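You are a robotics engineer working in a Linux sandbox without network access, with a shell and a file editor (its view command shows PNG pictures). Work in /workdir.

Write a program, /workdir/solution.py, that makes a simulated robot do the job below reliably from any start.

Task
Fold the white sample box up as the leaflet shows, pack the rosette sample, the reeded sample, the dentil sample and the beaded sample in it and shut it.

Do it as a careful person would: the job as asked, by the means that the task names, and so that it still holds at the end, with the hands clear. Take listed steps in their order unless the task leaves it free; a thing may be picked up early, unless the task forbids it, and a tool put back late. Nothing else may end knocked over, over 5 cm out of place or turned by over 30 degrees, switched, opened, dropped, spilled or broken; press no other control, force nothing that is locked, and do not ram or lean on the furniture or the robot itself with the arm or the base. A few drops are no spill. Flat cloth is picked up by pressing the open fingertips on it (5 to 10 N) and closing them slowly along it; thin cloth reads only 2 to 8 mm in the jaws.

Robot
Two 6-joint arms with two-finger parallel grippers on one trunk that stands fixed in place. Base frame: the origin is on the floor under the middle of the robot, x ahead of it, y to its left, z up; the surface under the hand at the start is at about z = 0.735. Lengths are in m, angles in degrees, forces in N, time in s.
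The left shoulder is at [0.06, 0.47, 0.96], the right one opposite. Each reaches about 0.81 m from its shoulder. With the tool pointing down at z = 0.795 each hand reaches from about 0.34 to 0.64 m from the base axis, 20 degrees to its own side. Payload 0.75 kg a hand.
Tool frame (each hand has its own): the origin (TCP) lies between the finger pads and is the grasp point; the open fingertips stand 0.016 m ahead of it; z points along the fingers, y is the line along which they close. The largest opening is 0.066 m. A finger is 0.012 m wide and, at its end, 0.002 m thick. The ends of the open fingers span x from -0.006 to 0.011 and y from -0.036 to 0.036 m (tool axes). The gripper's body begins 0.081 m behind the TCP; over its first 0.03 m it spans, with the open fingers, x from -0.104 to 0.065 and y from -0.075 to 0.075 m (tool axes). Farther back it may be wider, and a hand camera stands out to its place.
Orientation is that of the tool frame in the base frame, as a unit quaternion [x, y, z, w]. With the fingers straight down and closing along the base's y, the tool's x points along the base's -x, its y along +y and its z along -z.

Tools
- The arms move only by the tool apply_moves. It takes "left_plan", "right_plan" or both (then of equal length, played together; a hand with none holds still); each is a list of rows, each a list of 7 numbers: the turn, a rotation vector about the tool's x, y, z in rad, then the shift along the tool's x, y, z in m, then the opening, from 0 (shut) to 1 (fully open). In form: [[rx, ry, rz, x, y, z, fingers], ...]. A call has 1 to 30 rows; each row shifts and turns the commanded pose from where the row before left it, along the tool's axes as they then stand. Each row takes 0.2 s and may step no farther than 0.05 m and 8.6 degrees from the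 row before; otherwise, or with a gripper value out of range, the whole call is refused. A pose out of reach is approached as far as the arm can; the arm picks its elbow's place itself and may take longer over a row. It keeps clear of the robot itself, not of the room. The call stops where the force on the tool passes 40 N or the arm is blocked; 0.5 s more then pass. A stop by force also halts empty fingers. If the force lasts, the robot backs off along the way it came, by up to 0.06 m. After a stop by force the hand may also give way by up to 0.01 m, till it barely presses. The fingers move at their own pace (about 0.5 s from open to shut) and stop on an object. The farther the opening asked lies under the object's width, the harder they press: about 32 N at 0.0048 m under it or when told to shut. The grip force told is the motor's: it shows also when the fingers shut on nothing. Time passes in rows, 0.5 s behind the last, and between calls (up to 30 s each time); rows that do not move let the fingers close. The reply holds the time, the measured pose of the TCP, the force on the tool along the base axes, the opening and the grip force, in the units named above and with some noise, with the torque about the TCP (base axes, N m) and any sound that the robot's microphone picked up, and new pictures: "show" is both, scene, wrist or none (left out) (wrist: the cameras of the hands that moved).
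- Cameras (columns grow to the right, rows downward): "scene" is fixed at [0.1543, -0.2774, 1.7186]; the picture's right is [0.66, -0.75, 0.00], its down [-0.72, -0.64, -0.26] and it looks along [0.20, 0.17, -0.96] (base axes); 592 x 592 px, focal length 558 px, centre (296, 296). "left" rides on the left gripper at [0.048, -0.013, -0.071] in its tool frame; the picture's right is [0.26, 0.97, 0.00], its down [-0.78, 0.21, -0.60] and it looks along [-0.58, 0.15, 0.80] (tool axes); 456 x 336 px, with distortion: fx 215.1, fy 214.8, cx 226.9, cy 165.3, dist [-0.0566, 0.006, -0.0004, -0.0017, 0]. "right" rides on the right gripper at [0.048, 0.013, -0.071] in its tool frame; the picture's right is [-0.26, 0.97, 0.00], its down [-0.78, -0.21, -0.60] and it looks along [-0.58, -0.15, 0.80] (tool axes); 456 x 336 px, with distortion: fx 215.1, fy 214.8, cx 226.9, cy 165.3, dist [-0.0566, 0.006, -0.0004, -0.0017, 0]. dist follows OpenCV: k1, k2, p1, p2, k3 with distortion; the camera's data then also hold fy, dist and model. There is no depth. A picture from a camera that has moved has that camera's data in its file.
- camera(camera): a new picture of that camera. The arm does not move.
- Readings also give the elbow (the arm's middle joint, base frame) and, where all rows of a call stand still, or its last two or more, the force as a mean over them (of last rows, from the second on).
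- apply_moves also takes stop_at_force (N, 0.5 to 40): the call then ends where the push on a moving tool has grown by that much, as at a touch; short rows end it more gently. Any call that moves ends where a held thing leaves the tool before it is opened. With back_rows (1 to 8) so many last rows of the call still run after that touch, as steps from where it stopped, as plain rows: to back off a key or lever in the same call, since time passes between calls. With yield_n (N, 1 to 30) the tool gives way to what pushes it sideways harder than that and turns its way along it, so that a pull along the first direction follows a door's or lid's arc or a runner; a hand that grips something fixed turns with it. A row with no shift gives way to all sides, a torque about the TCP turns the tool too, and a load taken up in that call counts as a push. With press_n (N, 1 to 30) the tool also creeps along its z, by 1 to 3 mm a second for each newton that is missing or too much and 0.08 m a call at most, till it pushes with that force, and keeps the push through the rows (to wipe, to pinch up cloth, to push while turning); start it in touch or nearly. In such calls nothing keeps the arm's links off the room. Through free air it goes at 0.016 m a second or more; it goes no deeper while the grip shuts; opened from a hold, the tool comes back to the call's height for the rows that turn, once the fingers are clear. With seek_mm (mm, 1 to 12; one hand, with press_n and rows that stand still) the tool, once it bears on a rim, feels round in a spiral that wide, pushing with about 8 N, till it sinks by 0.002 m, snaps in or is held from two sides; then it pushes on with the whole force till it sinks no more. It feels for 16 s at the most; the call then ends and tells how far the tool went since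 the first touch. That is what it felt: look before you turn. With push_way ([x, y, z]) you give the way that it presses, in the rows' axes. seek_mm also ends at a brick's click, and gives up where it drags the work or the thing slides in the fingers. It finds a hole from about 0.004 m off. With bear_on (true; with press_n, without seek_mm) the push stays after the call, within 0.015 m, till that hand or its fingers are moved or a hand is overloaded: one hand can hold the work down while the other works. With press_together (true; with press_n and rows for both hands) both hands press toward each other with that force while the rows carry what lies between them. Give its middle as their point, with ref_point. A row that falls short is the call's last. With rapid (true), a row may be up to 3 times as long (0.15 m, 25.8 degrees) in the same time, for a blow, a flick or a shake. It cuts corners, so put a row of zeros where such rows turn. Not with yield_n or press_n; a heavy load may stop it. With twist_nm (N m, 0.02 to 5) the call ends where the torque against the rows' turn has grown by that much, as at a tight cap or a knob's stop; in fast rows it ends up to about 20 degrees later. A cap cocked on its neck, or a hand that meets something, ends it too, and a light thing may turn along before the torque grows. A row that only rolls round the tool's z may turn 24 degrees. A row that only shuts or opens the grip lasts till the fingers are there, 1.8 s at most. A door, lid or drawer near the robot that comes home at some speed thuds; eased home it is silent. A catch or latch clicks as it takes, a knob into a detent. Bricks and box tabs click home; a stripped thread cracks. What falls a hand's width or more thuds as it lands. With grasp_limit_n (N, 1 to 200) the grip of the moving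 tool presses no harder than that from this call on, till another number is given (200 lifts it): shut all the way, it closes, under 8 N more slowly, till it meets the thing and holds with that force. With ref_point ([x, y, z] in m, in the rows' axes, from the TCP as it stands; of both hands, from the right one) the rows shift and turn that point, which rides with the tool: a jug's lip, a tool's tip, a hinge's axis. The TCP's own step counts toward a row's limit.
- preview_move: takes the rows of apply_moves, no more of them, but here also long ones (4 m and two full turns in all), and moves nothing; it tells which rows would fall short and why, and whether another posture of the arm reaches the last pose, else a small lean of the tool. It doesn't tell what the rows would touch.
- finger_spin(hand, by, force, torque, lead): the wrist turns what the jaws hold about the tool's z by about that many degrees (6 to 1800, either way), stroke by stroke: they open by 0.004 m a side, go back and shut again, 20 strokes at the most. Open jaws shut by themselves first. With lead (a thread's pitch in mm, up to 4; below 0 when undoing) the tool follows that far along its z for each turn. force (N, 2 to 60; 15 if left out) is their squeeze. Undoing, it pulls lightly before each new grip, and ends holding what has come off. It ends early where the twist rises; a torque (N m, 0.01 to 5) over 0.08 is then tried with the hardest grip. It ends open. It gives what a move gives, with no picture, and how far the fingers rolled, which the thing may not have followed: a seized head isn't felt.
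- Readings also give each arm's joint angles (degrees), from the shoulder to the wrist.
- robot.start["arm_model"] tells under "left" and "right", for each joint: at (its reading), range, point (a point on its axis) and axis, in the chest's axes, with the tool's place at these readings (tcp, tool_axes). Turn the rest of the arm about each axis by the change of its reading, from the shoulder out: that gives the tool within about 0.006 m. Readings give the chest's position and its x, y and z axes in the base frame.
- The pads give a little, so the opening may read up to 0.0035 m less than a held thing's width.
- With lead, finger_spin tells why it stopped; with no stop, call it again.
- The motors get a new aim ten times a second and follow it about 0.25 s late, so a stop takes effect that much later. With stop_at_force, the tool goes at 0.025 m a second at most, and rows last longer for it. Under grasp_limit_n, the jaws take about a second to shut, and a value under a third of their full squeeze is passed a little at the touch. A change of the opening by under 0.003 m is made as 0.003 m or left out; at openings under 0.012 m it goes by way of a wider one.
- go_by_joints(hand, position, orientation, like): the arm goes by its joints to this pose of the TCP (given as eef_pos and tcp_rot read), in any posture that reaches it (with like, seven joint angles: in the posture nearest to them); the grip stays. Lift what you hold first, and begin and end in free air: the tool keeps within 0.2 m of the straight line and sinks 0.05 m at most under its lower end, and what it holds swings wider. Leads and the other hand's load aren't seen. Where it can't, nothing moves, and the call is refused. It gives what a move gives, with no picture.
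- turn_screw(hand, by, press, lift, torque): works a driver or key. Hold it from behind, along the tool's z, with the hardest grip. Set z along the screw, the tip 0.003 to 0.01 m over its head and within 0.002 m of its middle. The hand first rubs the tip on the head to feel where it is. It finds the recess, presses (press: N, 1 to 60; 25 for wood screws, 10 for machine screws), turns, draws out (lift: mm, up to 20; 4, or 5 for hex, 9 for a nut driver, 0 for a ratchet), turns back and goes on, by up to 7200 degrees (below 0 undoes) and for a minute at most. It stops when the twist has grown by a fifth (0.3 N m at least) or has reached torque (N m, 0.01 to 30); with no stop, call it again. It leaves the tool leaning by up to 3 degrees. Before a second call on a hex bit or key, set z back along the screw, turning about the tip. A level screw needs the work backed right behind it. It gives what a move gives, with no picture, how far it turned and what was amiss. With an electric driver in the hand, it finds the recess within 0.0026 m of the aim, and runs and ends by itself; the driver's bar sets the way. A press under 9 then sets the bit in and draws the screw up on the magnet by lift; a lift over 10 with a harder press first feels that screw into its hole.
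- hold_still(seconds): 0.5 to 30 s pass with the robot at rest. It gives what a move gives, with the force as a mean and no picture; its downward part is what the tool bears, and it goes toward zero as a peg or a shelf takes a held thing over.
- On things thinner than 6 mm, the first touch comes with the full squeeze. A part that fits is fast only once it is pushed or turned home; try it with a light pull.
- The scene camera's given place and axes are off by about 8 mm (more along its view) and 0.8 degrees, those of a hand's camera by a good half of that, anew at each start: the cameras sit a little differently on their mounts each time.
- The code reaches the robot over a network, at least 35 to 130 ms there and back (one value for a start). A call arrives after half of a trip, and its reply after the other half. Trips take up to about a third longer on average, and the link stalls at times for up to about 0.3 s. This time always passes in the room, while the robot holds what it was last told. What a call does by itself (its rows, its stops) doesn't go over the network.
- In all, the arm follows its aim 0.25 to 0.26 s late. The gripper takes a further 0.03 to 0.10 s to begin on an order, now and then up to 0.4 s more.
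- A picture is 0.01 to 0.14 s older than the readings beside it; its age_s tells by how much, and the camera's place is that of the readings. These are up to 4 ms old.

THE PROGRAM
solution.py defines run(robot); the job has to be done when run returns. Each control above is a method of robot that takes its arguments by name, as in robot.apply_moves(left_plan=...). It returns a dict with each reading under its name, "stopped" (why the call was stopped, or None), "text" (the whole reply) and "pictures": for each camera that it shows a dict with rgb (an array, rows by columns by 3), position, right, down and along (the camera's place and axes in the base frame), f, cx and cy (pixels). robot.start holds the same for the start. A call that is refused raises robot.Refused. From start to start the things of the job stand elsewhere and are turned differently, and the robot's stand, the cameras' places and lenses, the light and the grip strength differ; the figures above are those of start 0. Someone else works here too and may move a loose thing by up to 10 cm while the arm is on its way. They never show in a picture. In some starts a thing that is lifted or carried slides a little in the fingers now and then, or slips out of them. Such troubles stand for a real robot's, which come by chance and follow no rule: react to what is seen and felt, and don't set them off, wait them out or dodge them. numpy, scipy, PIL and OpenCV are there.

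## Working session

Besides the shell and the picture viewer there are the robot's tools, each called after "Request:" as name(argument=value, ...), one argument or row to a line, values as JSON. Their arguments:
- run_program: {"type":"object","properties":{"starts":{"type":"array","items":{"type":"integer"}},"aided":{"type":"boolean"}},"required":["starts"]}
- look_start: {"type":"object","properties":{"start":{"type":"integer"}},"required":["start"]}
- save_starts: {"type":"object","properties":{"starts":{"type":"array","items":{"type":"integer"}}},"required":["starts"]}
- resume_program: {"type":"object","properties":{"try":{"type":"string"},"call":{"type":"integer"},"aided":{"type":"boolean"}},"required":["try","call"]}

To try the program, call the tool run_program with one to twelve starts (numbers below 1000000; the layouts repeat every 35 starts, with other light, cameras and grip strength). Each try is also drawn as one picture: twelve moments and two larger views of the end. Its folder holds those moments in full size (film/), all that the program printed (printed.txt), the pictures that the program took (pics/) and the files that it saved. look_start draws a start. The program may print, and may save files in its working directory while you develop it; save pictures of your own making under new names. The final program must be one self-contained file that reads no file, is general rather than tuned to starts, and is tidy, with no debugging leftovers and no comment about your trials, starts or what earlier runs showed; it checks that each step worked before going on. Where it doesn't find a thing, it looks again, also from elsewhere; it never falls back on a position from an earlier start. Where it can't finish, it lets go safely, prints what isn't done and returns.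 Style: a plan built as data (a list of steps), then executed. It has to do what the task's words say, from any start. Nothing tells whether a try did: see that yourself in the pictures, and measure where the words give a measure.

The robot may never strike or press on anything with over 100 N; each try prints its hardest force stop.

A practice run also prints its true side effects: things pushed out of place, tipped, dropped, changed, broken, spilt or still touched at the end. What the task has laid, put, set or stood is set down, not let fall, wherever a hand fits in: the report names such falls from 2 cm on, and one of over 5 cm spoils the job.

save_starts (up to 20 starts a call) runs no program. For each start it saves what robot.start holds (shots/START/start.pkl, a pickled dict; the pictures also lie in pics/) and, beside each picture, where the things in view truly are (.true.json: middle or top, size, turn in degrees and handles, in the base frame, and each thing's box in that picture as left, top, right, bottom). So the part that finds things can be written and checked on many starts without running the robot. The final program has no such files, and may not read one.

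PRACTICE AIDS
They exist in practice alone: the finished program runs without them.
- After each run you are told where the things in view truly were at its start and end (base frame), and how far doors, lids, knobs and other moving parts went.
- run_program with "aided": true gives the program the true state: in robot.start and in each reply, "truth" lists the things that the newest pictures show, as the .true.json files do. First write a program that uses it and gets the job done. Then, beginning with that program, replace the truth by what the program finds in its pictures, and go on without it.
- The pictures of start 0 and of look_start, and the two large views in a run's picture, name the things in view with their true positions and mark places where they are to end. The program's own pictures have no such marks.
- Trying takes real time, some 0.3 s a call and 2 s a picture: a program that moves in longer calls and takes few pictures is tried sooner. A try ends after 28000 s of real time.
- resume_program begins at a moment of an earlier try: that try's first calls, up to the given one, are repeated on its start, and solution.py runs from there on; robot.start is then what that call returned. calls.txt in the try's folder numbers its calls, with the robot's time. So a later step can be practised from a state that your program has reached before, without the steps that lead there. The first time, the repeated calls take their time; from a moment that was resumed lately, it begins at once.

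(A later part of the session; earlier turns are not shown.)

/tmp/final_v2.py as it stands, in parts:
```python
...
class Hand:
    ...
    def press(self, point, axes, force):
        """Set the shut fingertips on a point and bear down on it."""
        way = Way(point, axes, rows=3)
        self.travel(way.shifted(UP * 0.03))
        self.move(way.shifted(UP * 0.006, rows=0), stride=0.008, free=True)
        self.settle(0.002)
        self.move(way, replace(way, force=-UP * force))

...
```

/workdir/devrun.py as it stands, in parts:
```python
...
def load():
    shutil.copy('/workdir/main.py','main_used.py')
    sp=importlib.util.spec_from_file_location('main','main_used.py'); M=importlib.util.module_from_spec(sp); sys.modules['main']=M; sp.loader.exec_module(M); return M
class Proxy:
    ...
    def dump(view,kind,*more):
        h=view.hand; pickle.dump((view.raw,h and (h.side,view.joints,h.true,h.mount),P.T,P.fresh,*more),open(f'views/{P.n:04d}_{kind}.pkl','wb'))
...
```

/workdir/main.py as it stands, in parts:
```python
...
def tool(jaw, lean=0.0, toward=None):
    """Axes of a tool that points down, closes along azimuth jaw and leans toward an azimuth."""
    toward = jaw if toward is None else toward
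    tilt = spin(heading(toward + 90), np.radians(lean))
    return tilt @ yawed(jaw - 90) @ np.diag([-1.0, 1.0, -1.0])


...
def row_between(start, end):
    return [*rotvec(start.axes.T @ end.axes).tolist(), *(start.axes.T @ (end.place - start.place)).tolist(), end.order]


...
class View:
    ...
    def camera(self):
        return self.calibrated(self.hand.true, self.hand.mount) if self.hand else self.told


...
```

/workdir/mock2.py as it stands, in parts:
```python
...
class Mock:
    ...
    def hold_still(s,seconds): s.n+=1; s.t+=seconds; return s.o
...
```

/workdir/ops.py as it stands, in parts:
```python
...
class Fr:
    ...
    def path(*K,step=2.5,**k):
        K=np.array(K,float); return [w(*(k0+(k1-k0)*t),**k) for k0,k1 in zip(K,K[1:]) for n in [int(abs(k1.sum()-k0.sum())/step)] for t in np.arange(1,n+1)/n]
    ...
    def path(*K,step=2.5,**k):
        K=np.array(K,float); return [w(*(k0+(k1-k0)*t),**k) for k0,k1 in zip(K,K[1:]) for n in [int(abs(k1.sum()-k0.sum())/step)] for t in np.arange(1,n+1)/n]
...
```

```bash
cd /workdir; awk '{printf "%s:%s:%s  ", $1,$2,substr($4,1,5)} NR%8==0{print ""}' runs/055_start174/calls.txt | tail -22; ls runs/055_start174/film runs/055_start174/pics | tail -40 | tr '\n' ' '; cat runs/055_start174/pics/*_right.json | tail -30 | head -40
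```

```text
401:804.0:apply  402:804.8:apply  403:805.5:apply  404:807.3:apply  405:809.7:apply  406:810.8:hold_  407:810.8:camer  408:815.3:apply  
409:816.7:apply  410:817.4:apply  411:818.2:apply  412:819.0:apply  413:820.4:apply  414:825.2:apply  415:825.9:apply  416:834.5:hold_  
417:837.1:apply  418:840.7:apply  419:841.8:hold_  420:841.8:camer  421:844.0:apply  422:845.1:hold_  423:845.2:camer  424:848.4:apply  
425:849.6:apply  426:853.2:apply  427:855.8:apply  428:856.8:hold_  429:856.9:camer  430:864.2:apply  431:866.9:apply  432:868.2:apply  
433:869.0:apply  434:869.8:apply  435:871.6:apply  436:874.0:apply  437:875.0:hold_  438:875.1:camer  439:877.3:apply  440:878.4:hold_  
441:878.4:camer  442:884.7:apply  443:886.1:apply  444:886.9:apply  445:889.7:apply  446:893.5:apply  447:906.0:hold_  448:908.2:apply  
449:909.4:apply  450:910.6:apply  451:912.4:apply  452:913.4:hold_  453:913.5:camer  454:915.7:apply  455:916.8:hold_  456:916.8:camer  
457:923.9:apply  458:926.9:apply  459:929.9:apply  460:933.4:apply  461:934.4:apply  462:937.4:apply  463:938.4:apply  464:940.4:apply  
465:942.3:apply  466:945.9:hold_  467:946.9:apply  468:947.8:apply  469:954.4:apply  470:955.4:apply  471:956.6:apply  472:957.4:apply  
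473:958.5:apply  474:959.5:apply  475:961.3:apply  476:962.5:apply  477:967.1:hold_  478:968.6:apply  479:969.8:apply  480:976.3:hold_  
481:977.5:apply  482:978.3:apply  483:982.3:apply  484:983.1:go_by  485:984.3:apply  486:985.4:apply  487:988.4:apply  488:989.2:go_by  
489:992.0:apply  490:993.0:hold_  491:993.1:camer  492:1000.3:apply  493:1003.2:apply  494:1004.5:apply  495:1005.3:apply  496:1007.1:apply  
497:1009.5:apply  498:1010.6:hold_  499:1010.6:camer  500:1012.6:apply  501:1013.7:hold_  502:1013.8:camer  503:1021.5:apply  504:1022.2:apply  
505:1023.0:apply  506:1023.8:apply  507:1026.8:apply  508:1030.3:apply  509:1033.3:apply  510:1036.3:apply  511:1037.2:apply  512:1038.8:apply  
513:1040.6:apply  514:1044.2:hold_  515:1045.2:apply  516:1046.1:apply  517:1052.8:apply  518:1053.7:apply  519:1054.9:apply  520:1055.7:apply  
521:1056.5:apply  522:1057.3:apply  523:1059.1:apply  524:1060.4:apply  525:1065.0:hold_  526:1066.5:apply  527:1067.7:apply  528:1074.3:hold_  
529:1075.6:apply  530:1076.5:apply  531:1077.2:apply  532:1078.6:apply  533:1079.8:apply  534:1082.8:apply  535:1087.0:apply  536:1087.8:go_by  
537:1090.4:apply  538:1091.5:hold_  539:1091.5:camer  540:1099.1:apply  541:1101.6:apply  542:1103.0:apply  543:1103.8:apply  544:1105.5:apply  
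545:1108.0:apply  546:1109.0:hold_  547:1109.1:camer  548:1111.1:apply  549:1112.2:hold_  550:1112.2:camer  551:1121.3:apply  552:1122.1:apply  
553:1122.8:apply  554:1126.3:apply  555:1129.3:apply  556:1132.3:apply  557:1135.9:apply  558:1136.9:apply  559:1138.5:apply  560:1140.2:apply  
561:1143.8:hold_  562:1144.8:apply  563:1145.8:apply  564:1152.4:apply  565:1153.1:apply  566:1153.9:apply  567:1154.7:apply  568:1156.2:apply  
569:1157.4:apply  570:1160.4:apply  571:1164.3:apply  572:1165.2:go_by  417_right.json 417_right.png 421_right.json 421_right.png 424_right.json 424_right.png 440_right.json 440_right.png 443_right.json 443_right.png 448_left.json 448_left.png 458_right.json 458_right.png 472_right.json 472_right.png 475_right.json 475_right.png 481_left.json 481_left.png 490_right.json 490_right.png 493_right.json 493_right.png 506_right.json 506_right.png 509_right.json 509_right.png 546_left.json 546_left.png 554_right.json 554_right.png 557_right.json 557_right.png 596_left.json 596_left.png 604_right.json 604_right.png 607_right.json 607_right.png {"position": [0.3454, -0.2771, 1.1332], "right": [0.2553, 0.9668, -0.0076], "down": [0.7814, -0.2017, 0.5905], "along": [0.5694, -0.1566, -0.807], "f": 215.1, "cx": 226.9, "cy": 165.3, "fy": 214.8, "dist": [-0.0566, 0.006, -0.0004, -0.0017, 0], "model": "radial", "age_s": 0.037}{"position": [0.3172, -0.0366, 1.121], "right": [0.8641, 0.4097, 0.2923], "down": [0.4023, -0.9113, 0.088], "along": [0.3024, 0.0415, -0.9522], "f": 215.1, "cx": 226.9, "cy": 165.3, "fy": 214.8, "dist": [-0.0566, 0.006, -0.0004, -0.0017, 0], "model": "radial", "age_s": 0.025}{"position": [0.4167, -0.258, 0.9584], "right": [-0.967, 0.2389, 0.0887], "down": [0.1591, 0.2944, 0.9423], "along": [0.199, 0.9254, -0.3226], "f": 215.1, "cx": 226.9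, "cy": 165.3, "fy": 214.8, "dist": [-0.0566, 0.006, -0.0004, -0.0017, 0], "model": "radial", "age_s": 0.033}{"position": [0.5752, -0.1355, 1.0499], "right": [-0.2481, -0.7801, -0.5744], "down": [-0.8201, -0.1465, 0.5531], "along": [-0.5156, 0.6082, -0.6034], "f": 215.1, "cx": 226.9, "cy": 165.3, "fy": 214.8, "dist": [-0.0566, 0.006, -0.0004, -0.0017, 0], "model": "radial", "age_s": 0.05}{"position": [0.3069, -0.0172, 1.1314], "right": [-0.701, -0.4877, -0.5204], "down": [-0.6919, 0.6418, 0.3305], "along": [0.1728, 0.5917, -0.7874], "f": 215.1, "cx": 226.9, "cy": 165.3, "fy": 214.8, "dist": [-0.0566, 0.006, -0.0004, -0.0017, 0], "model": "radial", "age_s": 0.023}{"position": [0.2346, -0.0153, 0.9635], "right": [0.9585, -0.2533, 0.1309], "down": [-0.2338, -0.961, -0.1476], "along": [0.1631, 0.1109, -0.9804], "f": 215.1, "cx": 226.9, "cy": 165.3, "fy": 214.8, "dist": [-0.0566, 0.006, -0.0004, -0.0017, 0], "model": "radial", "age_s": 0.044}{"position": [0.2878, -0.2718, 0.9104], "right": [-0.9205, 0.3207, -0.223], "down": [-0.1396, 0.2633, 0.9545], "along": [0.3649, 0.9098, -0.1977], "f": 215.1, "cx": 226.9, "cy": 165.3, "fy": 214.8, "dist": [-0.0566, 0.006, -0.0004, -0.0017, 0], "model": "radial", "age_s": 0.025}{"position": [0.4694, -0.3528, 1.0418], "right": [0.2905, 0.9305, 0.2233], "down": [0.8659, -0.3549, 0.3526], "along": [0.4073, 0.091, -0.9088], "f": 215.1, "cx": 226.9, "cy": 165.3, "fy": 214.8, "dist": [-0.0566, 0.006, -0.0004, -0.0017, 0], "model": "radial", "age_s": 0.042}{"position": [0.4404, -0.3503, 1.0406], "right": [0.2893, 0.9296, 0.2285], "down": [0.8656, -0.3559, 0.3521], "along": [0.4086, 0.096, -0.9077], "f": 215.1, "cx": 226.9, "cy": 165.3, "fy": 214.8, "dist": [-0.0566, 0.006, -0.0004, -0.0017, 0], "model": "radial", "age_s": 0.05}{"position": [0.3935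, -0.5175, 1.042], "right": [0.2837, 0.9392, 0.1932], "down": [0.8731, -0.3364, 0.353], "along": [0.3966, 0.0685, -0.9154], "f": 215.1, "cx": 226.9, "cy": 165.3, "fy": 214.8, "dist": [-0.0566, 0.006, -0.0004, -0.0017, 0], "model": "radial", "age_s": 0.032}{"position": [0.4125, -0.0313, 0.9689], "right": [0.8527, 0.3834, 0.3548], "down": [0.3701, -0.9228, 0.1073], "along": [0.3685, 0.0397, -0.9288], "f": 215.1, "cx": 226.9, "cy": 165.3, "fy": 214.8, "dist": [-0.0566, 0.006, -0.0004, -0.0017, 0], "model": "radial", "age_s": 0.026}{"position": [0.238, -0.1729, 1.0607], "right": [0.2336, 0.7772, 0.5843], "down": [0.7379, -0.533, 0.4139], "along": [0.6331, 0.3344, -0.6981], "f": 215.1, "cx": 226.9, "cy": 165.3, "fy": 214.8, "dist": [-0.0566, 0.006, -0.0004, -0.0017, 0], "model": "radial", "age_s": 0.038}{"position": [0.2601, -0.3285, 0.9096], "right": [-0.9172, 0.3275, -0.2268], "down": [-0.1399, 0.2681, 0.9532], "along": [0.3729, 0.906, -0.2], "f": 215.1, "cx": 226.9, "cy": 165.3, "fy": 214.8, "dist": [-0.0566, 0.006, -0.0004, -0.0017, 0], "model": "radial", "age_s": 0.033}{"position": [0.5474, -0.193, 1.0514], "right": [-0.2526, -0.7821, -0.5696], "down": [-0.8158, -0.1443, 0.56], "along": [-0.5202, 0.6063, -0.6016], "f": 215.1, "cx": 226.9, "cy": 165.3, "fy": 214.8, "dist": [-0.0566, 0.006, -0.0004, -0.0017, 0], "model": "radial", "age_s": 0.039}{"position": [0.406, 0.0993, 0.9862], "right": [0.4466, -0.8695, 0.2109], "down": [-0.8944, -0.4398, 0.081], "along": [0.0223, -0.2248, -0.9742], "f": 215.1, "cx": 226.9, "cy": 165.3, "fy": 214.8, "dist": [-0.0566, 0.006, -0.0004, -0.0017, 0], "model": "radial", "age_s": 0.041}{"position": [0.2347, 0.1209, 0.9716], "right": [0.8646, 0.4952, 0.0842], "down": [0.3646, -0.734, 0.5729], "along": [0.3455, -0.4648, -0.8153], "f": 215.1,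 "cx": 226.9, "cy": 165.3, "fy": 214.8, "dist": [-0.0566, 0.006, -0.0004, -0.0017, 0], "model": "radial", "age_s": 0.041}{"position": [0.3039, 0.0484, 1.0572], "right": [0.2892, 0.9288, 0.2318], "down": [0.8253, -0.3646, 0.4312], "along": [0.485, 0.0667, -0.872], "f": 215.1, "cx": 226.9, "cy": 165.3, "fy": 214.8, "dist": [-0.0566, 0.006, -0.0004, -0.0017, 0], "model": "radial", "age_s": 0.028}{"position": [0.3053, -0.0318, 1.0521], "right": [0.2779, 0.9348, 0.2214], "down": [0.8278, -0.35, 0.4385], "along": [0.4874, 0.0615, -0.871], "f": 215.1, "cx": 226.9, "cy": 165.3, "fy": 214.8, "dist": [-0.0566, 0.006, -0.0004, -0.0017, 0], "model": "radial", "age_s": 0.044}{"position": [0.2563, -0.029, 1.0524], "right": [0.2774, 0.9338, 0.2261], "down": [0.8257, -0.352, 0.4409], "along": [0.4913, 0.0644, -0.8686], "f": 215.1, "cx": 226.9, "cy": 165.3, "fy": 214.8, "dist": [-0.0566, 0.006, -0.0004, -0.0017, 0], "model": "radial", "age_s": 0.039}{"position": [0.341, -0.1914, 1.0201], "right": [0.3401, 0.8624, 0.3749], "down": [0.9084, -0.4044, 0.1061], "along": [0.2432, 0.3044, -0.9209], "f": 215.1, "cx": 226.9, "cy": 165.3, "fy": 214.8, "dist": [-0.0566, 0.006, -0.0004, -0.0017, 0], "model": "radial", "age_s": 0.045}{"position": [0.2559, -0.0302, 1.0554], "right": [0.2717, 0.9349, 0.2284], "down": [0.828, -0.3481, 0.4398], "along": [0.4906, 0.0696, -0.8686], "f": 215.1, "cx": 226.9, "cy": 165.3, "fy": 214.8, "dist": [-0.0566, 0.006, -0.0004, -0.0017, 0], "model": "radial", "age_s": 0.042}{"position": [0.342, -0.1943, 1.0199], "right": [0.3352, 0.8626, 0.3789], "down": [0.9091, -0.4017, 0.1103], "along": [0.2474, 0.3075, -0.9188], "f": 215.1, "cx": 226.9, "cy": 165.3, "fy": 214.8, "dist": [-0.0566, 0.006, -0.0004, -0.0017, 0], "model": "radial", "age_s": 0.047}{"position": [0.3082, -0.0328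, 1.0534], "right": [0.2783, 0.9343, 0.2229], "down": [0.826, -0.3512, 0.4409], "along": [0.4902, 0.0614, -0.8694], "f": 215.1, "cx": 226.9, "cy": 165.3, "fy": 214.8, "dist": [-0.0566, 0.006, -0.0004, -0.0017, 0], "model": "radial", "age_s": 0.044}{"position": [0.2578, -0.0305, 1.0551], "right": [0.2772, 0.9351, 0.221], "down": [0.8259, -0.3494, 0.4425], "along": [0.4909, 0.0599, -0.8691], "f": 215.1, "cx": 226.9, "cy": 165.3, "fy": 214.8, "dist": [-0.0566, 0.006, -0.0004, -0.0017, 0], "model": "radial", "age_s": 0.042}{"position": [0.2576, -0.0298, 1.0534], "right": [0.2797, 0.9331, 0.2262], "down": [0.8257, -0.354, 0.4392], "along": [0.4899, 0.0639, -0.8695], "f": 215.1, "cx": 226.9, "cy": 165.3, "fy": 214.8, "dist": [-0.0566, 0.006, -0.0004, -0.0017, 0], "model": "radial", "age_s": 0.036}{"position": [0.3431, -0.1917, 1.0175], "right": [0.3402, 0.861, 0.3779], "down": [0.908, -0.4053, 0.106], "along": [0.2444, 0.3071, -0.9198], "f": 215.1, "cx": 226.9, "cy": 165.3, "fy": 214.8, "dist": [-0.0566, 0.006, -0.0004, -0.0017, 0], "model": "radial", "age_s": 0.031}{"position": [0.2926, -0.0826, 1.0535], "right": [0.2703, 0.9388, 0.2135], "down": [0.8266, -0.34, 0.4485], "along": [0.4937, 0.0552, -0.8679], "f": 215.1, "cx": 226.9, "cy": 165.3, "fy": 214.8, "dist": [-0.0566, 0.006, -0.0004, -0.0017, 0], "model": "radial", "age_s": 0.038}{"position": [0.2924, -0.0837, 1.051], "right": [0.2683, 0.9392, 0.2145], "down": [0.8269, -0.3387, 0.4489], "along": [0.4942, 0.0569, -0.8675], "f": 215.1, "cx": 226.9, "cy": 165.3, "fy": 214.8, "dist": [-0.0566, 0.006, -0.0004, -0.0017, 0], "model": "radial", "age_s": 0.045}{"position": [0.2889, 0.0379, 1.0572], "right": [0.2848, 0.9302, 0.2316], "down": [0.8266, -0.3607, 0.4319], "along": [0.4853, 0.0684, -0.8717], "f": 215.1, "cx": 226.9, "cy":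 165.3, "fy": 214.8, "dist": [-0.0566, 0.006, -0.0004, -0.0017, 0], "model": "radial", "age_s": 0.051}{"position": [0.289, 0.0364, 1.0569], "right": [0.2823, 0.9318, 0.2281], "down": [0.827, -0.3569, 0.4345], "along": [0.4863, 0.0659, -0.8713], "f": 215.1, "cx": 226.9, "cy": 165.3, "fy": 214.8, "dist": [-0.0566, 0.006, -0.0004, -0.0017, 0], "model": "radial", "age_s": 0.041}{"position": [0.2937, -0.1175, 1.0522], "right": [0.2723, 0.9378, 0.2154], "down": [0.8253, -0.3427, 0.4488], "along": [0.4947, 0.0555, -0.8673], "f": 215.1, "cx": 226.9, "cy": 165.3, "fy": 214.8, "dist": [-0.0566, 0.006, -0.0004, -0.0017, 0], "model": "radial", "age_s": 0.027}{"position": [0.3769, -0.2749, 1.0168], "right": [0.3354, 0.8723, 0.3559], "down": [0.913, -0.3941, 0.1057], "along": [0.2325, 0.2895, -0.9285], "f": 215.1, "cx": 226.9, "cy": 165.3, "fy": 214.8, "dist": [-0.0566, 0.006, -0.0004, -0.0017, 0], "model": "radial", "age_s": 0.035}{"position": [0.2931, -0.1178, 1.051], "right": [0.2696, 0.9395, 0.2115], "down": [0.8258, -0.3386, 0.451], "along": [0.4952, 0.053, -0.8672], "f": 215.1, "cx": 226.9, "cy": 165.3, "fy": 214.8, "dist": [-0.0566, 0.006, -0.0004, -0.0017, 0], "model": "radial", "age_s": 0.042}{"position": [0.3788, -0.2776, 1.0157], "right": [0.3398, 0.8697, 0.3581], "down": [0.9116, -0.3982, 0.1022], "along": [0.2315, 0.2916, -0.9281], "f": 215.1, "cx": 226.9, "cy": 165.3, "fy": 214.8, "dist": [-0.0566, 0.006, -0.0004, -0.0017, 0], "model": "radial", "age_s": 0.037}{"position": [0.2949, -0.0569, 1.0529], "right": [0.2714, 0.9385, 0.2137], "down": [0.8289, -0.3407, 0.4436], "along": [0.4891, 0.0567, -0.8704], "f": 215.1, "cx": 226.9, "cy": 165.3, "fy": 214.8, "dist": [-0.0566, 0.006, -0.0004, -0.0017, 0], "model": "radial", "age_s": 0.035}{"position": [0.2936, -0.062, 1.0536],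 "right": [0.28, 0.9352, 0.2166], "down": [0.8235, -0.35, 0.4465], "along": [0.4934, 0.0533, -0.8682], "f": 215.1, "cx": 226.9, "cy": 165.3, "fy": 214.8, "dist": [-0.0566, 0.006, -0.0004, -0.0017, 0], "model": "radial", "age_s": 0.043}{"position": [0.3784, -0.2246, 1.0209], "right": [0.3376, 0.865, 0.3713], "down": [0.9093, -0.4016, 0.1089], "along": [0.2433, 0.3009, -0.9221], "f": 215.1, "cx": 226.9, "cy": 165.3, "fy": 214.8, "dist": [-0.0566, 0.006, -0.0004, -0.0017, 0], "model": "radial", "age_s": 0.052}{"position": [0.2933, -0.0609, 1.0545], "right": [0.2732, 0.9369, 0.2182], "down": [0.8266, -0.3446, 0.445], "along": [0.4921, 0.0588, -0.8686], "f": 215.1, "cx": 226.9, "cy": 165.3, "fy": 214.8, "dist": [-0.0566, 0.006, -0.0004, -0.0017, 0], "model": "radial", "age_s": 0.046}{"position": [0.3777, -0.2224, 1.017], "right": [0.3423, 0.8638, 0.3695], "down": [0.9069, -0.4066, 0.1106], "along": [0.2458, 0.2973, -0.9226], "f": 215.1, "cx": 226.9, "cy": 165.3, "fy": 214.8, "dist": [-0.0566, 0.006, -0.0004, -0.0017, 0], "model": "radial", "age_s": 0.051}{"position": [0.2927, -0.0627, 1.0513], "right": [0.2742, 0.9369, 0.2168], "down": [0.8274, -0.3447, 0.4433], "along": [0.49, 0.0579, -0.8698], "f": 215.1, "cx": 226.9, "cy": 165.3, "fy": 214.8, "dist": [-0.0566, 0.006, -0.0004, -0.0017, 0], "model": "radial", "age_s": 0.031}{"position": [0.3776, -0.2223, 1.0196], "right": [0.3436, 0.8635, 0.3692], "down": [0.9079, -0.4059, 0.1047], "along": [0.2403, 0.2993, -0.9234], "f": 215.1, "cx": 226.9, "cy": 165.3, "fy": 214.8, "dist": [-0.0566, 0.006, -0.0004, -0.0017, 0], "model": "radial", "age_s": 0.03}{"position": [0.2918, -0.0606, 1.0552], "right": [0.2745, 0.9357, 0.2216], "down": [0.8236, -0.3477, 0.4481], "along": [0.4963, 0.0594, -0.8661], "f": 215.1, "cx": 226.9, "cy": 165.3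, "fy": 214.8, "dist": [-0.0566, 0.006, -0.0004, -0.0017, 0], "model": "radial", "age_s": 0.054}{"position": [0.3794, -0.2242, 1.0212], "right": [0.3376, 0.8648, 0.3717], "down": [0.91, -0.4007, 0.1057], "along": [0.2404, 0.3026, -0.9224], "f": 215.1, "cx": 226.9, "cy": 165.3, "fy": 214.8, "dist": [-0.0566, 0.006, -0.0004, -0.0017, 0], "model": "radial", "age_s": 0.049}{"position": [0.2965, -0.0534, 1.0541], "right": [0.2735, 0.9369, 0.218], "down": [0.8281, -0.3447, 0.4423], "along": [0.4894, 0.0595, -0.87], "f": 215.1, "cx": 226.9, "cy": 165.3, "fy": 214.8, "dist": [-0.0566, 0.006, -0.0004, -0.0017, 0], "model": "radial", "age_s": 0.038}{"position": [0.3808, -0.2153, 1.019], "right": [0.3411, 0.8635, 0.3715], "down": [0.9067, -0.4065, 0.1123], "along": [0.2479, 0.2986, -0.9216], "f": 215.1, "cx": 226.9, "cy": 165.3, "fy": 214.8, "dist": [-0.0566, 0.006, -0.0004, -0.0017, 0], "model": "radial", "age_s": 0.053}
```

```bash
cd /workdir
cat > solution.py <<'E'
import pickle
def run(robot):
    s=robot.start
    print(s['text'][:1500])
    pickle.dump({k:v for k,v in s.items()},open('at.pkl','wb'))
E
```

```text
(no output)
```

Request:
resume_program(
  try="055_start174",
  call=482,
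  aided=true,
)

```text
start 174: the program ran to its end; ended at 978 s after 0 calls; force stops 0; side effects: sample tray was pushed out of place; picture: runs/057_start174/film.png
truly, at the start (base frame, m): white sample box middle [0.356, 0.064, 0.736], turned -63.0 degrees; rosette sample middle [0.442, -0.222, 0.748], turned -91.0 degrees; white sample box inside top [0.358, 0.065, 0.738], turned -63.0 degrees; reeded sample middle [0.44, -0.312, 0.748], turned -87.0 degrees; dentil sample middle [0.526, -0.224, 0.748], turned -96.0 degrees; beaded sample middle [0.524, -0.314, 0.748], turned -88.0 degrees; white sample box front wall middle [0.271, 0.021, 0.736], turned to -0.0 degrees (shut 90.0, open 0.0); white sample box right side middle [0.408, -0.039, 0.736], turned to 0.0 degrees (shut 90.0, open 0.0); white sample box back wall middle [0.441, 0.107, 0.736], turned to -0.0 degrees (shut 90.0, open 0.0); white sample box wall top middle [0.247, 0.009, 0.736], turned to -0.0 degrees (shut 90.0, open 0.0); white sample box right front ear middle [0.321, -0.082, 0.736], turned to -0.0 degrees (shut 90.0, open 0.0); white sample box left side middle [0.304, 0.167, 0.736], turned to 0.0 degrees (shut 90.0, open 0.0); white sample box right back ear middle [0.492, 0.004, 0.736], turned to 0.0 degrees (shut 90.0, open 0.0); white sample box inner wall middle [0.224, -0.003, 0.736], turned to -0.0 degrees (shut 90.0, open 0.0); white sample box left front ear middle [0.217, 0.123, 0.736], turned to -0.0 degrees (shut 90.0, open 0.0); white sample box left back ear middle [0.389, 0.209, 0.736], turned to 0.0 degrees (shut 90.0, open 0.0)
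truly, at the end (base frame, m): white sample box middle [0.37, -0.004, 0.737], turned 0.0 degrees; rosette sample middle [0.397, -0.378, 0.748], turned -92.0 degrees; white sample box inside top [0.37, -0.002, 0.738], turned 0.0 degrees; reeded sample middle [0.394, -0.468, 0.748], turned -88.0 degrees; dentil sample middle [0.481, -0.38, 0.748], turned -97.0 degrees; white sample box right front ear middle [0.433, -0.072, 0.76], turned to 89.6 degrees (shut 90.0, open 0.0); white sample box front wall middle [0.37, -0.076, 0.76], turned to 89.4 degrees (shut 90.0, open 0.0); white sample box inner wall middle [0.37, -0.069, 0.76], turned to 88.7 degrees (shut 90.0, open 0.0); white sample box wall top middle [0.37, -0.073, 0.784], turned to 90.4 degrees (shut 90.0, open 0.0); white sample box right side middle [0.462, -0.004, 0.76], turned to 89.7 degrees (shut 90.0, open 0.0); white sample box left side middle [0.278, -0.004, 0.76], turned to 89.3 degrees (shut 90.0, open 0.0); white sample box right back ear middle [0.435, 0.066, 0.76], turned to 87.3 degrees (shut 90.0, open 0.0); white sample box left back ear middle [0.305, 0.065, 0.76], turned to 87.3 degrees (shut 90.0, open 0.0); white sample box back wall middle [0.37, 0.091, 0.737], turned to -0.0 degrees (shut 90.0, open 0.0); white sample box lid middle [0.37, 0.181, 0.737], turned to 0.0 degrees (shut 90.0, open 0.0); white sample box right lid wing middle [0.474, 0.184, 0.737], turned to 0.2 degrees (shut 90.0, open 0.0)
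truly, parts that move: white sample box front wall turns from 90 (shut) to 0 (open) degrees: -0 at the start, -0.6 to 90.5 on the way, 89.4 at the end; white sample box right side turns from 90 (shut) to 0 (open) degrees: 0 at the start, 0 to 147.1 on the way, 89.7 at the end; white sample box back wall turns from 90 (shut) to 0 (open) degrees: -0 at the start, -1 to 0.3 on the way, -0 at the end; white sample box wall top turns from 90 (shut) to 0 (open) degrees: -0 at the start, -0.4 to 97.2 on the way, 90.4 at the end; white sample box right front ear turns from 90 (shut) to 0 (open) degrees: -0 at the start, -29.4 to 146.3 on the way, 89.6 at the end; white sample box left side turns from 90 (shut) to 0 (open) degrees: 0 at the start, 0 to 147 on the way, 89.3 at the end; white sample box right back ear turns from 90 (shut) to 0 (open) degrees: 0 at the start, -29.4 to 149.4 on the way, 87.3 at the end; white sample box inner wall turns from 90 (shut) to 0 (open) degrees: -0 at the start, -0 to 107.4 on the way, 88.7 at the end
time_s: 978.3
left_eef_pos: [0.3129, -0.0764, 0.8232]
left_tcp_rot: [-0.403, 0.883, -0.233, 0.065]
left_contact_force: [7.1, -15.0, -6.3]
left_ft_torque: [-0.08, 0.01, -0.03]
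left_opening: 0.0
left_finger_force: 19.0
left_joint angles: [67.9, 42.7, 0.0, 75.2, -14.2, 36.1, 126.4]
left_elbow: [0.153, 0.241, 1.14]
left hand out of reach, approached as far as the arm can: row 1 (row 1: the arm would meet the other arm; short by 0.016 m and 1.0 degrees)
right_eef_pos: [0.4147, -0.0586, 0.7601]
right_tcp_rot: [-0.008, 0.999, 0.025, 0.038]
right_contact_force: [0.3, 0.7, -0.7]
right_ft_torque: [0.05, -0.01, -0.03]
right_opening: 0.0296
right_finger_force: 0.1
right_joint angles: [49.8, 49.4, 0.0, 70.8, -1.8, 54.9, 49.7]
right_elbow: [0.232, -0.2669, 1.11]
left joints allow a turn about the tool's z of: [0.0, 0.0]
chest position: [0.0002, -0.0002, 0.96]
chest axes: [[1.0, 0.0, 0.0], [0.0, 1.0, 0.0], [0.0, 0.0, 1.0]]
```

```bash
cd /workdir; cat > solution.py <<'E'
import sys,re; sys.path.insert(0,'/workdir')
import numpy as np, devrun
def run(robot):
    M=devrun.load(); s=robot.start; R=M.Rotation
    p0=np.array(s['left_eef_pos']); A0=R.from_quat(s['left_tcp_rot']).as_matrix()
    pr=np.array(s['right_eef_pos']); Ar=R.from_quat(s['right_tcp_rot']).as_matrix()
    f=open('probe.txt','w')
    print('left tip',p0+A0@M.FINGERTIP,'right tip',pr+Ar@M.FINGERTIP,'left z',A0[:,2],'y',A0[:,1],file=f)
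    def prev(ways):
        rows=[]; c=M.Command(p0,A0,0)
        for w in ways:
            n=M.Command(w.tcp,w.axes,0); rows.append(M.row_between(c,n)); c=n
        t=robot.preview_move(left_plan=rows)['text']; return t
    rt=pr+Ar@M.FINGERTIP
    first=True
    for jaw,lean,tow in [(135,27,135),(135,35,135),(135,35,110),(150,27,135),(150,35,120),(165,30,120),(180,30,110),(180,40,100),(120,35,120),(90,40,110),(90,45,90),(200,35,100),(225,35,90),(270,35,90),(270,45,90)]:
        ax=M.tool(jaw,lean,tow); out=[]
        for dz in (0,.03):
            base=np.array([rt[0]-.104,rt[1],.788+dz])
            safe=[M.Way(p0+A0@M.FINGERTIP+[0,.06,0],A0),M.Way(base+[-.0,.12,.03],ax),M.Way(base,ax)]
            for d in ([1,0,0],[-1,0,0],[0,-1,0]):
                t=prev(safe+[M.Way(base+np.array(d)*.06,ax)])
                if first: print(t,file=f); first=False
                m=re.findall(r'row (\d+): ([^;]*); short by ([\d.]+)',t)
                out.append(' '.join(f"r{a}{'A' if 'other arm' in b else 'B' if 'body' in b or 'itself' in b else b[:25]}{(60-float(c)*1e3) if a=='4' else -float(c)*1e3:.0f}" for a,b,c in m) or 'ok')
        print((jaw,lean,tow),' | '.join(out),file=f,flush=True)
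E
```

```text
(no output)
```

Request:
resume_program(
  try="055_start174",
  call=482,
)

```text
start 174: the program ran to its end; ended at 984 s after 90 calls; force stops 0; side effects: sample tray was pushed out of place; picture: runs/058_start174/film.png
truly, at the start (base frame, m): white sample box middle [0.356, 0.064, 0.736], turned -63.0 degrees; rosette sample middle [0.442, -0.222, 0.748], turned -91.0 degrees; white sample box inside top [0.358, 0.065, 0.738], turned -63.0 degrees; reeded sample middle [0.44, -0.312, 0.748], turned -87.0 degrees; dentil sample middle [0.526, -0.224, 0.748], turned -96.0 degrees; beaded sample middle [0.524, -0.314, 0.748], turned -88.0 degrees; white sample box front wall middle [0.271, 0.021, 0.736], turned to -0.0 degrees (shut 90.0, open 0.0); white sample box right side middle [0.408, -0.039, 0.736], turned to 0.0 degrees (shut 90.0, open 0.0); white sample box back wall middle [0.441, 0.107, 0.736], turned to -0.0 degrees (shut 90.0, open 0.0); white sample box wall top middle [0.247, 0.009, 0.736], turned to -0.0 degrees (shut 90.0, open 0.0); white sample box right front ear middle [0.321, -0.082, 0.736], turned to -0.0 degrees (shut 90.0, open 0.0); white sample box left side middle [0.304, 0.167, 0.736], turned to 0.0 degrees (shut 90.0, open 0.0); white sample box right back ear middle [0.492, 0.004, 0.736], turned to 0.0 degrees (shut 90.0, open 0.0); white sample box inner wall middle [0.224, -0.003, 0.736], turned to -0.0 degrees (shut 90.0, open 0.0); white sample box left front ear middle [0.217, 0.123, 0.736], turned to -0.0 degrees (shut 90.0, open 0.0); white sample box left back ear middle [0.389, 0.209, 0.736], turned to 0.0 degrees (shut 90.0, open 0.0)
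truly, at the end (base frame, m): white sample box middle [0.37, -0.004, 0.737], turned 0.0 degrees; rosette sample middle [0.397, -0.378, 0.748], turned -92.0 degrees; white sample box inside top [0.37, -0.002, 0.738], turned 0.0 degrees; reeded sample middle [0.394, -0.468, 0.748], turned -88.0 degrees; dentil sample middle [0.481, -0.38, 0.748], turned -97.0 degrees; white sample box front wall middle [0.37, -0.076, 0.76], turned to 89.4 degrees (shut 90.0, open 0.0); white sample box inner wall middle [0.37, -0.069, 0.76], turned to 88.7 degrees (shut 90.0, open 0.0); white sample box wall top middle [0.37, -0.073, 0.784], turned to 90.4 degrees (shut 90.0, open 0.0); white sample box left front ear middle [0.308, -0.073, 0.76], turned to 89.6 degrees (shut 90.0, open 0.0); white sample box right side middle [0.462, -0.004, 0.76], turned to 89.7 degrees (shut 90.0, open 0.0); white sample box left side middle [0.278, -0.004, 0.76], turned to 89.3 degrees (shut 90.0, open 0.0); white sample box right back ear middle [0.435, 0.066, 0.76], turned to 87.3 degrees (shut 90.0, open 0.0); white sample box left back ear middle [0.305, 0.065, 0.76], turned to 87.3 degrees (shut 90.0, open 0.0); white sample box back wall middle [0.37, 0.091, 0.737], turned to -0.0 degrees (shut 90.0, open 0.0); white sample box lid middle [0.37, 0.181, 0.737], turned to 0.0 degrees (shut 90.0, open 0.0); white sample box right lid wing middle [0.474, 0.184, 0.737], turned to 0.2 degrees (shut 90.0, open 0.0)
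truly, parts that move: white sample box front wall turns from 90 (shut) to 0 (open) degrees: -0 at the start, -0 to 89.4 on the way, 89.4 at the end; white sample box right side turns from 90 (shut) to 0 (open) degrees: 0 at the start, 0 to 89.7 on the way, 89.7 at the end; white sample box back wall turns from 90 (shut) to 0 (open) degrees: -0 at the start, -0 to -0 on the way, -0 at the end; white sample box wall top turns from 90 (shut) to 0 (open) degrees: -0 at the start, -0 to 90.4 on the way, 90.4 at the end; white sample box right front ear turns from 90 (shut) to 0 (open) degrees: -0 at the start, -0 to -0 on the way, -0 at the end; white sample box left side turns from 90 (shut) to 0 (open) degrees: 0 at the start, 0 to 89.3 on the way, 89.3 at the end; white sample box right back ear turns from 90 (shut) to 0 (open) degrees: 0 at the start, 0 to 87.3 on the way, 87.3 at the end; white sample box inner wall turns from 90 (shut) to 0 (open) degrees: -0 at the start, -0 to 88.7 on the way, 88.7 at the end
```

```bash
cd /workdir; cat $(ls -d runs/*_start174 | tail -1)/probe.txt | cut -c1-400
```

```text
left tip [ 0.3 -0.1  0.8] right tip [ 0.4 -0.1  0.7] left z [ 0.3 -0.4 -0.9] y [-0.7  0.6 -0.5]
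left hand would fall short: row 4 (row 4: the arm would meet the other arm; short by 0.028 m and 0.0 degrees; no clear posture reaches the last pose from here; it does with the tool turned by [-21.0, -21.0, 1.0] degrees about the base axes)
(135, 27, 135) r4A32 | ok | ok | r4A24 | ok | r4A17
(135, 35, 135) r4A42 | ok | ok | r4A44 | ok | r4A46
(135, 35, 110) r4A29 | ok | ok | r4A29 | ok | r4A32
(150, 27, 135) r4A29 | ok | ok | r4A29 | ok | r4A18
(150, 35, 120) r4A40 | ok | ok | r4A41 | ok | r4A38
(165, 30, 120) r4A30 | ok | ok | r4A30 | ok | r4A46
(180, 30, 110) r4A30 | ok | ok | r4A51 | ok | ok
(180, 40, 100) ok | ok | ok | ok | ok | ok
(120, 35, 120) r4A41 | ok | ok | r4A38 | ok | r4A35
(90, 40, 110) ok | ok | r4A40 | ok | ok | r4A42
(90, 45, 90) r4A48 | ok | r4A26 | r4A49 | ok | r4A35
(200, 35, 100) r4A46 | ok | ok | r4A47 | ok | ok
(225, 35, 90) r4A25 | ok | ok | r4A26 | ok | r4joint 6 at its end (1 is 53
(270, 35, 90) r2joint 6 at its end (1 is -6 | r2joint 6 at its end (1 is -6 | r2joint 6 at its end (1 is -6 | r2joint 6 at its end (1 is -19 | r2joint 6 at its end (1 is -19 | r2joint 6 at its end (1 is -19
(270, 45, 90) ok | ok | r4joint 6 at its end (1 is 24 | r4joint 6 at its end (1 is 8 | ok | r4joint 6 at its end (1 is -3
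```

```bash
cd /workdir; cat > solution.py <<'E'
import pickle
def run(robot):
    s=robot.start
    print(s['text'][:1100])
    pickle.dump({k:v for k,v in s.items()},open('at.pkl','wb'))
    print(robot.hold_still(seconds=1)['text'][:420])
    print(robot.hold_still(seconds=1)['left_opening'])
    robot.camera(camera='left')
E
```

```text
(no output)
```

Request:
resume_program(
  try="055_start154",
  call=410,
  aided=true,
)

```text
start 154: the program ran to its end; ended at 857 s after 3 calls; force stops 1, the hardest at 40 N; side effects: sample tray was pushed out of place; sample box inner is still touched; sample box left back ear is still touched; picture: runs/059_start154/film.png
truly, at the start (base frame, m): white sample box middle [0.454, 0.181, 0.736], turned 14.0 degrees; rosette sample middle [0.535, -0.224, 0.748], turned 63.0 degrees; white sample box inside top [0.454, 0.183, 0.738], turned 14.0 degrees; reeded sample middle [0.575, -0.143, 0.748], turned 67.0 degrees; dentil sample middle [0.46, -0.186, 0.748], turned 58.0 degrees; beaded sample middle [0.5, -0.106, 0.748], turned 66.0 degrees; white sample box left side middle [0.342, 0.153, 0.736], turned to 0.0 degrees (shut 90.0, open 0.0); white sample box left front ear middle [0.366, 0.059, 0.736], turned to -0.0 degrees (shut 90.0, open 0.0); white sample box left back ear middle [0.32, 0.245, 0.736], turned to 0.0 degrees (shut 90.0, open 0.0); sample tray middle [0.517, -0.165, 0.741], turned 63.0 degrees; white sample box front wall middle [0.477, 0.089, 0.736], turned to -0.0 degrees (shut 90.0, open 0.0); white sample box wall top middle [0.483, 0.063, 0.736], turned to -0.0 degrees (shut 90.0, open 0.0); white sample box inner wall middle [0.49, 0.037, 0.736], turned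 to 0.0 degrees (shut 90.0, open 0.0); white sample box back wall middle [0.431, 0.274, 0.736], turned to -0.0 degrees (shut 90.0, open 0.0); white sample box left lid wing middle [0.307, 0.339, 0.736], turned to 0.0 degrees (shut 90.0, open 0.0); white sample box right side middle [0.566, 0.209, 0.736], turned to 0.0 degrees (shut 90.0, open 0.0)
truly, at the end (base frame, m): white sample box middle [0.357, -0.008, 0.737], turned 0.0 degrees; rosette sample middle [0.439, -0.482, 0.748], turned 63.0 degrees; white sample box inside top [0.357, -0.007, 0.738], turned 0.0 degrees; reeded sample middle [0.48, -0.402, 0.748], turned 67.0 degrees; dentil sample middle [0.364, -0.444, 0.748], turned 58.0 degrees; white sample box inner wall middle [0.357, -0.157, 0.736], turned to 0.5 degrees (shut 90.0, open 0.0); white sample box left back ear middle [0.26, 0.086, 0.76], turned to -10.6 degrees (shut 90.0, open 0.0); white sample box wall top middle [0.357, -0.131, 0.736], turned to -0.2 degrees (shut 90.0, open 0.0); white sample box front wall middle [0.357, -0.104, 0.737], turned to -0.3 degrees (shut 90.0, open 0.0); white sample box left lid wing middle [0.253, 0.18, 0.737], turned to 0.8 degrees (shut 90.0, open 0.0); white sample box right front ear middle [0.42, -0.078, 0.761], turned to 87.3 degrees (shut 90.0, open 0.0); white sample box left front ear middle [0.294, -0.078, 0.761], turned to 87.3 degrees (shut 90.0, open 0.0); white sample box left side middle [0.265, -0.008, 0.76], turned to 88.1 degrees (shut 90.0, open 0.0); white sample box back wall middle [0.358, 0.087, 0.736], turned to 0.1 degrees (shut 90.0, open 0.0); white sample box lid middle [0.358, 0.177, 0.737], turned to 0.1 degrees (shut 90.0, open 0.0); white sample box right back ear middle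 [0.423, 0.061, 0.761], turned to 87.1 degrees (shut 90.0, open 0.0)
truly, parts that move: white sample box left side turns from 90 (shut) to 0 (open) degrees: 0 at the start, 0 to 145.7 on the way, 88.1 at the end; white sample box left front ear turns from 90 (shut) to 0 (open) degrees: -0 at the start, -26.2 to 146.5 on the way, 87.3 at the end; white sample box left back ear turns from 90 (shut) to 0 (open) degrees: 0 at the start, -26.2 to 0.3 on the way, -10.6 at the end; white sample box front wall turns from 90 (shut) to 0 (open) degrees: -0 at the start, -0.6 to 0.3 on the way, -0.3 at the end; white sample box wall top turns from 90 (shut) to 0 (open) degrees: -0 at the start, -0.4 to 0.5 on the way, -0.2 at the end; white sample box inner wall turns from 90 (shut) to 0 (open) degrees: 0 at the start, 0 to 0.8 on the way, 0.5 at the end; white sample box back wall turns from 90 (shut) to 0 (open) degrees: -0 at the start, -0.7 to 0.2 on the way, 0.1 at the end; white sample box left lid wing turns from 90 (shut) to 0 (open) degrees: 0 at the start, 0 to 1.1 on the way, 0.8 at the end
time_s: 853.5
left_eef_pos: [0.259, 0.094, 0.7781]
left_tcp_rot: [0.721, -0.692, 0.008, -0.032]
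left_contact_force: [-0.8, 1.0, 3.4]
left_ft_torque: [0.07, 0.08, 0.04]
left_opening: 0.0325
left_finger_force: 0.1
left_joint angles: [63.9, 31.8, 0.0, 101.6, -5.2, 47.1, 159.8]
left_elbow: [0.1518, 0.2831, 1.183]
right_eef_pos: [0.3599, -0.1557, 0.7516]
right_tcp_rot: [-0.026, 0.982, 0.184, 0.019]
right_contact_force: [-2.0, -3.2, 17.6]
right_ft_torque: [0.04, 0.28, 0.03]
right_opening: 0.0
right_finger_force: 0.1
right_joint angles: [39.4, 31.9, 0.0, 113.1, 38.6, 25.0, 2.4]
right_elbow: [0.221, -0.337, 1.1829]
left joints allow a turn about the tool's z of: [330.0, -10.0]
chest position: [-0.0002, 0.0, 0.9599]
chest axes: [[1.0, 0.0, 0.0003], [0.0, 1.0, 0.0], [-0.0003, 0.0, 1.0]]
stops so far: 1, the hardest at 40 N
time_s: 855.1
left_eef_pos: [0.2589, 0.0942, 0.7779]
left_tcp_rot: [0.721, -0.692, 0.007, -0.033]
left_contact_force: [-0.8, 1.1, 3.7]
left_mean force: [-0.34, 0.45, 3.6]
left_ft_torque: [0.11, 0.08, 0.04]
left_opening: 0.007
left_finger_force: 0.1
left_joint angles: [63.9, 31.9, 0.0, 101.6, -5.2, 47.1, 159.8]
left_elbow: [0.1521, 0.2818, 1.183]
right_eef_pos: [0.3599, -0.1557, 0.7516]
right_tcp_rot: [-0.026, 0.982, 
0.0024
```

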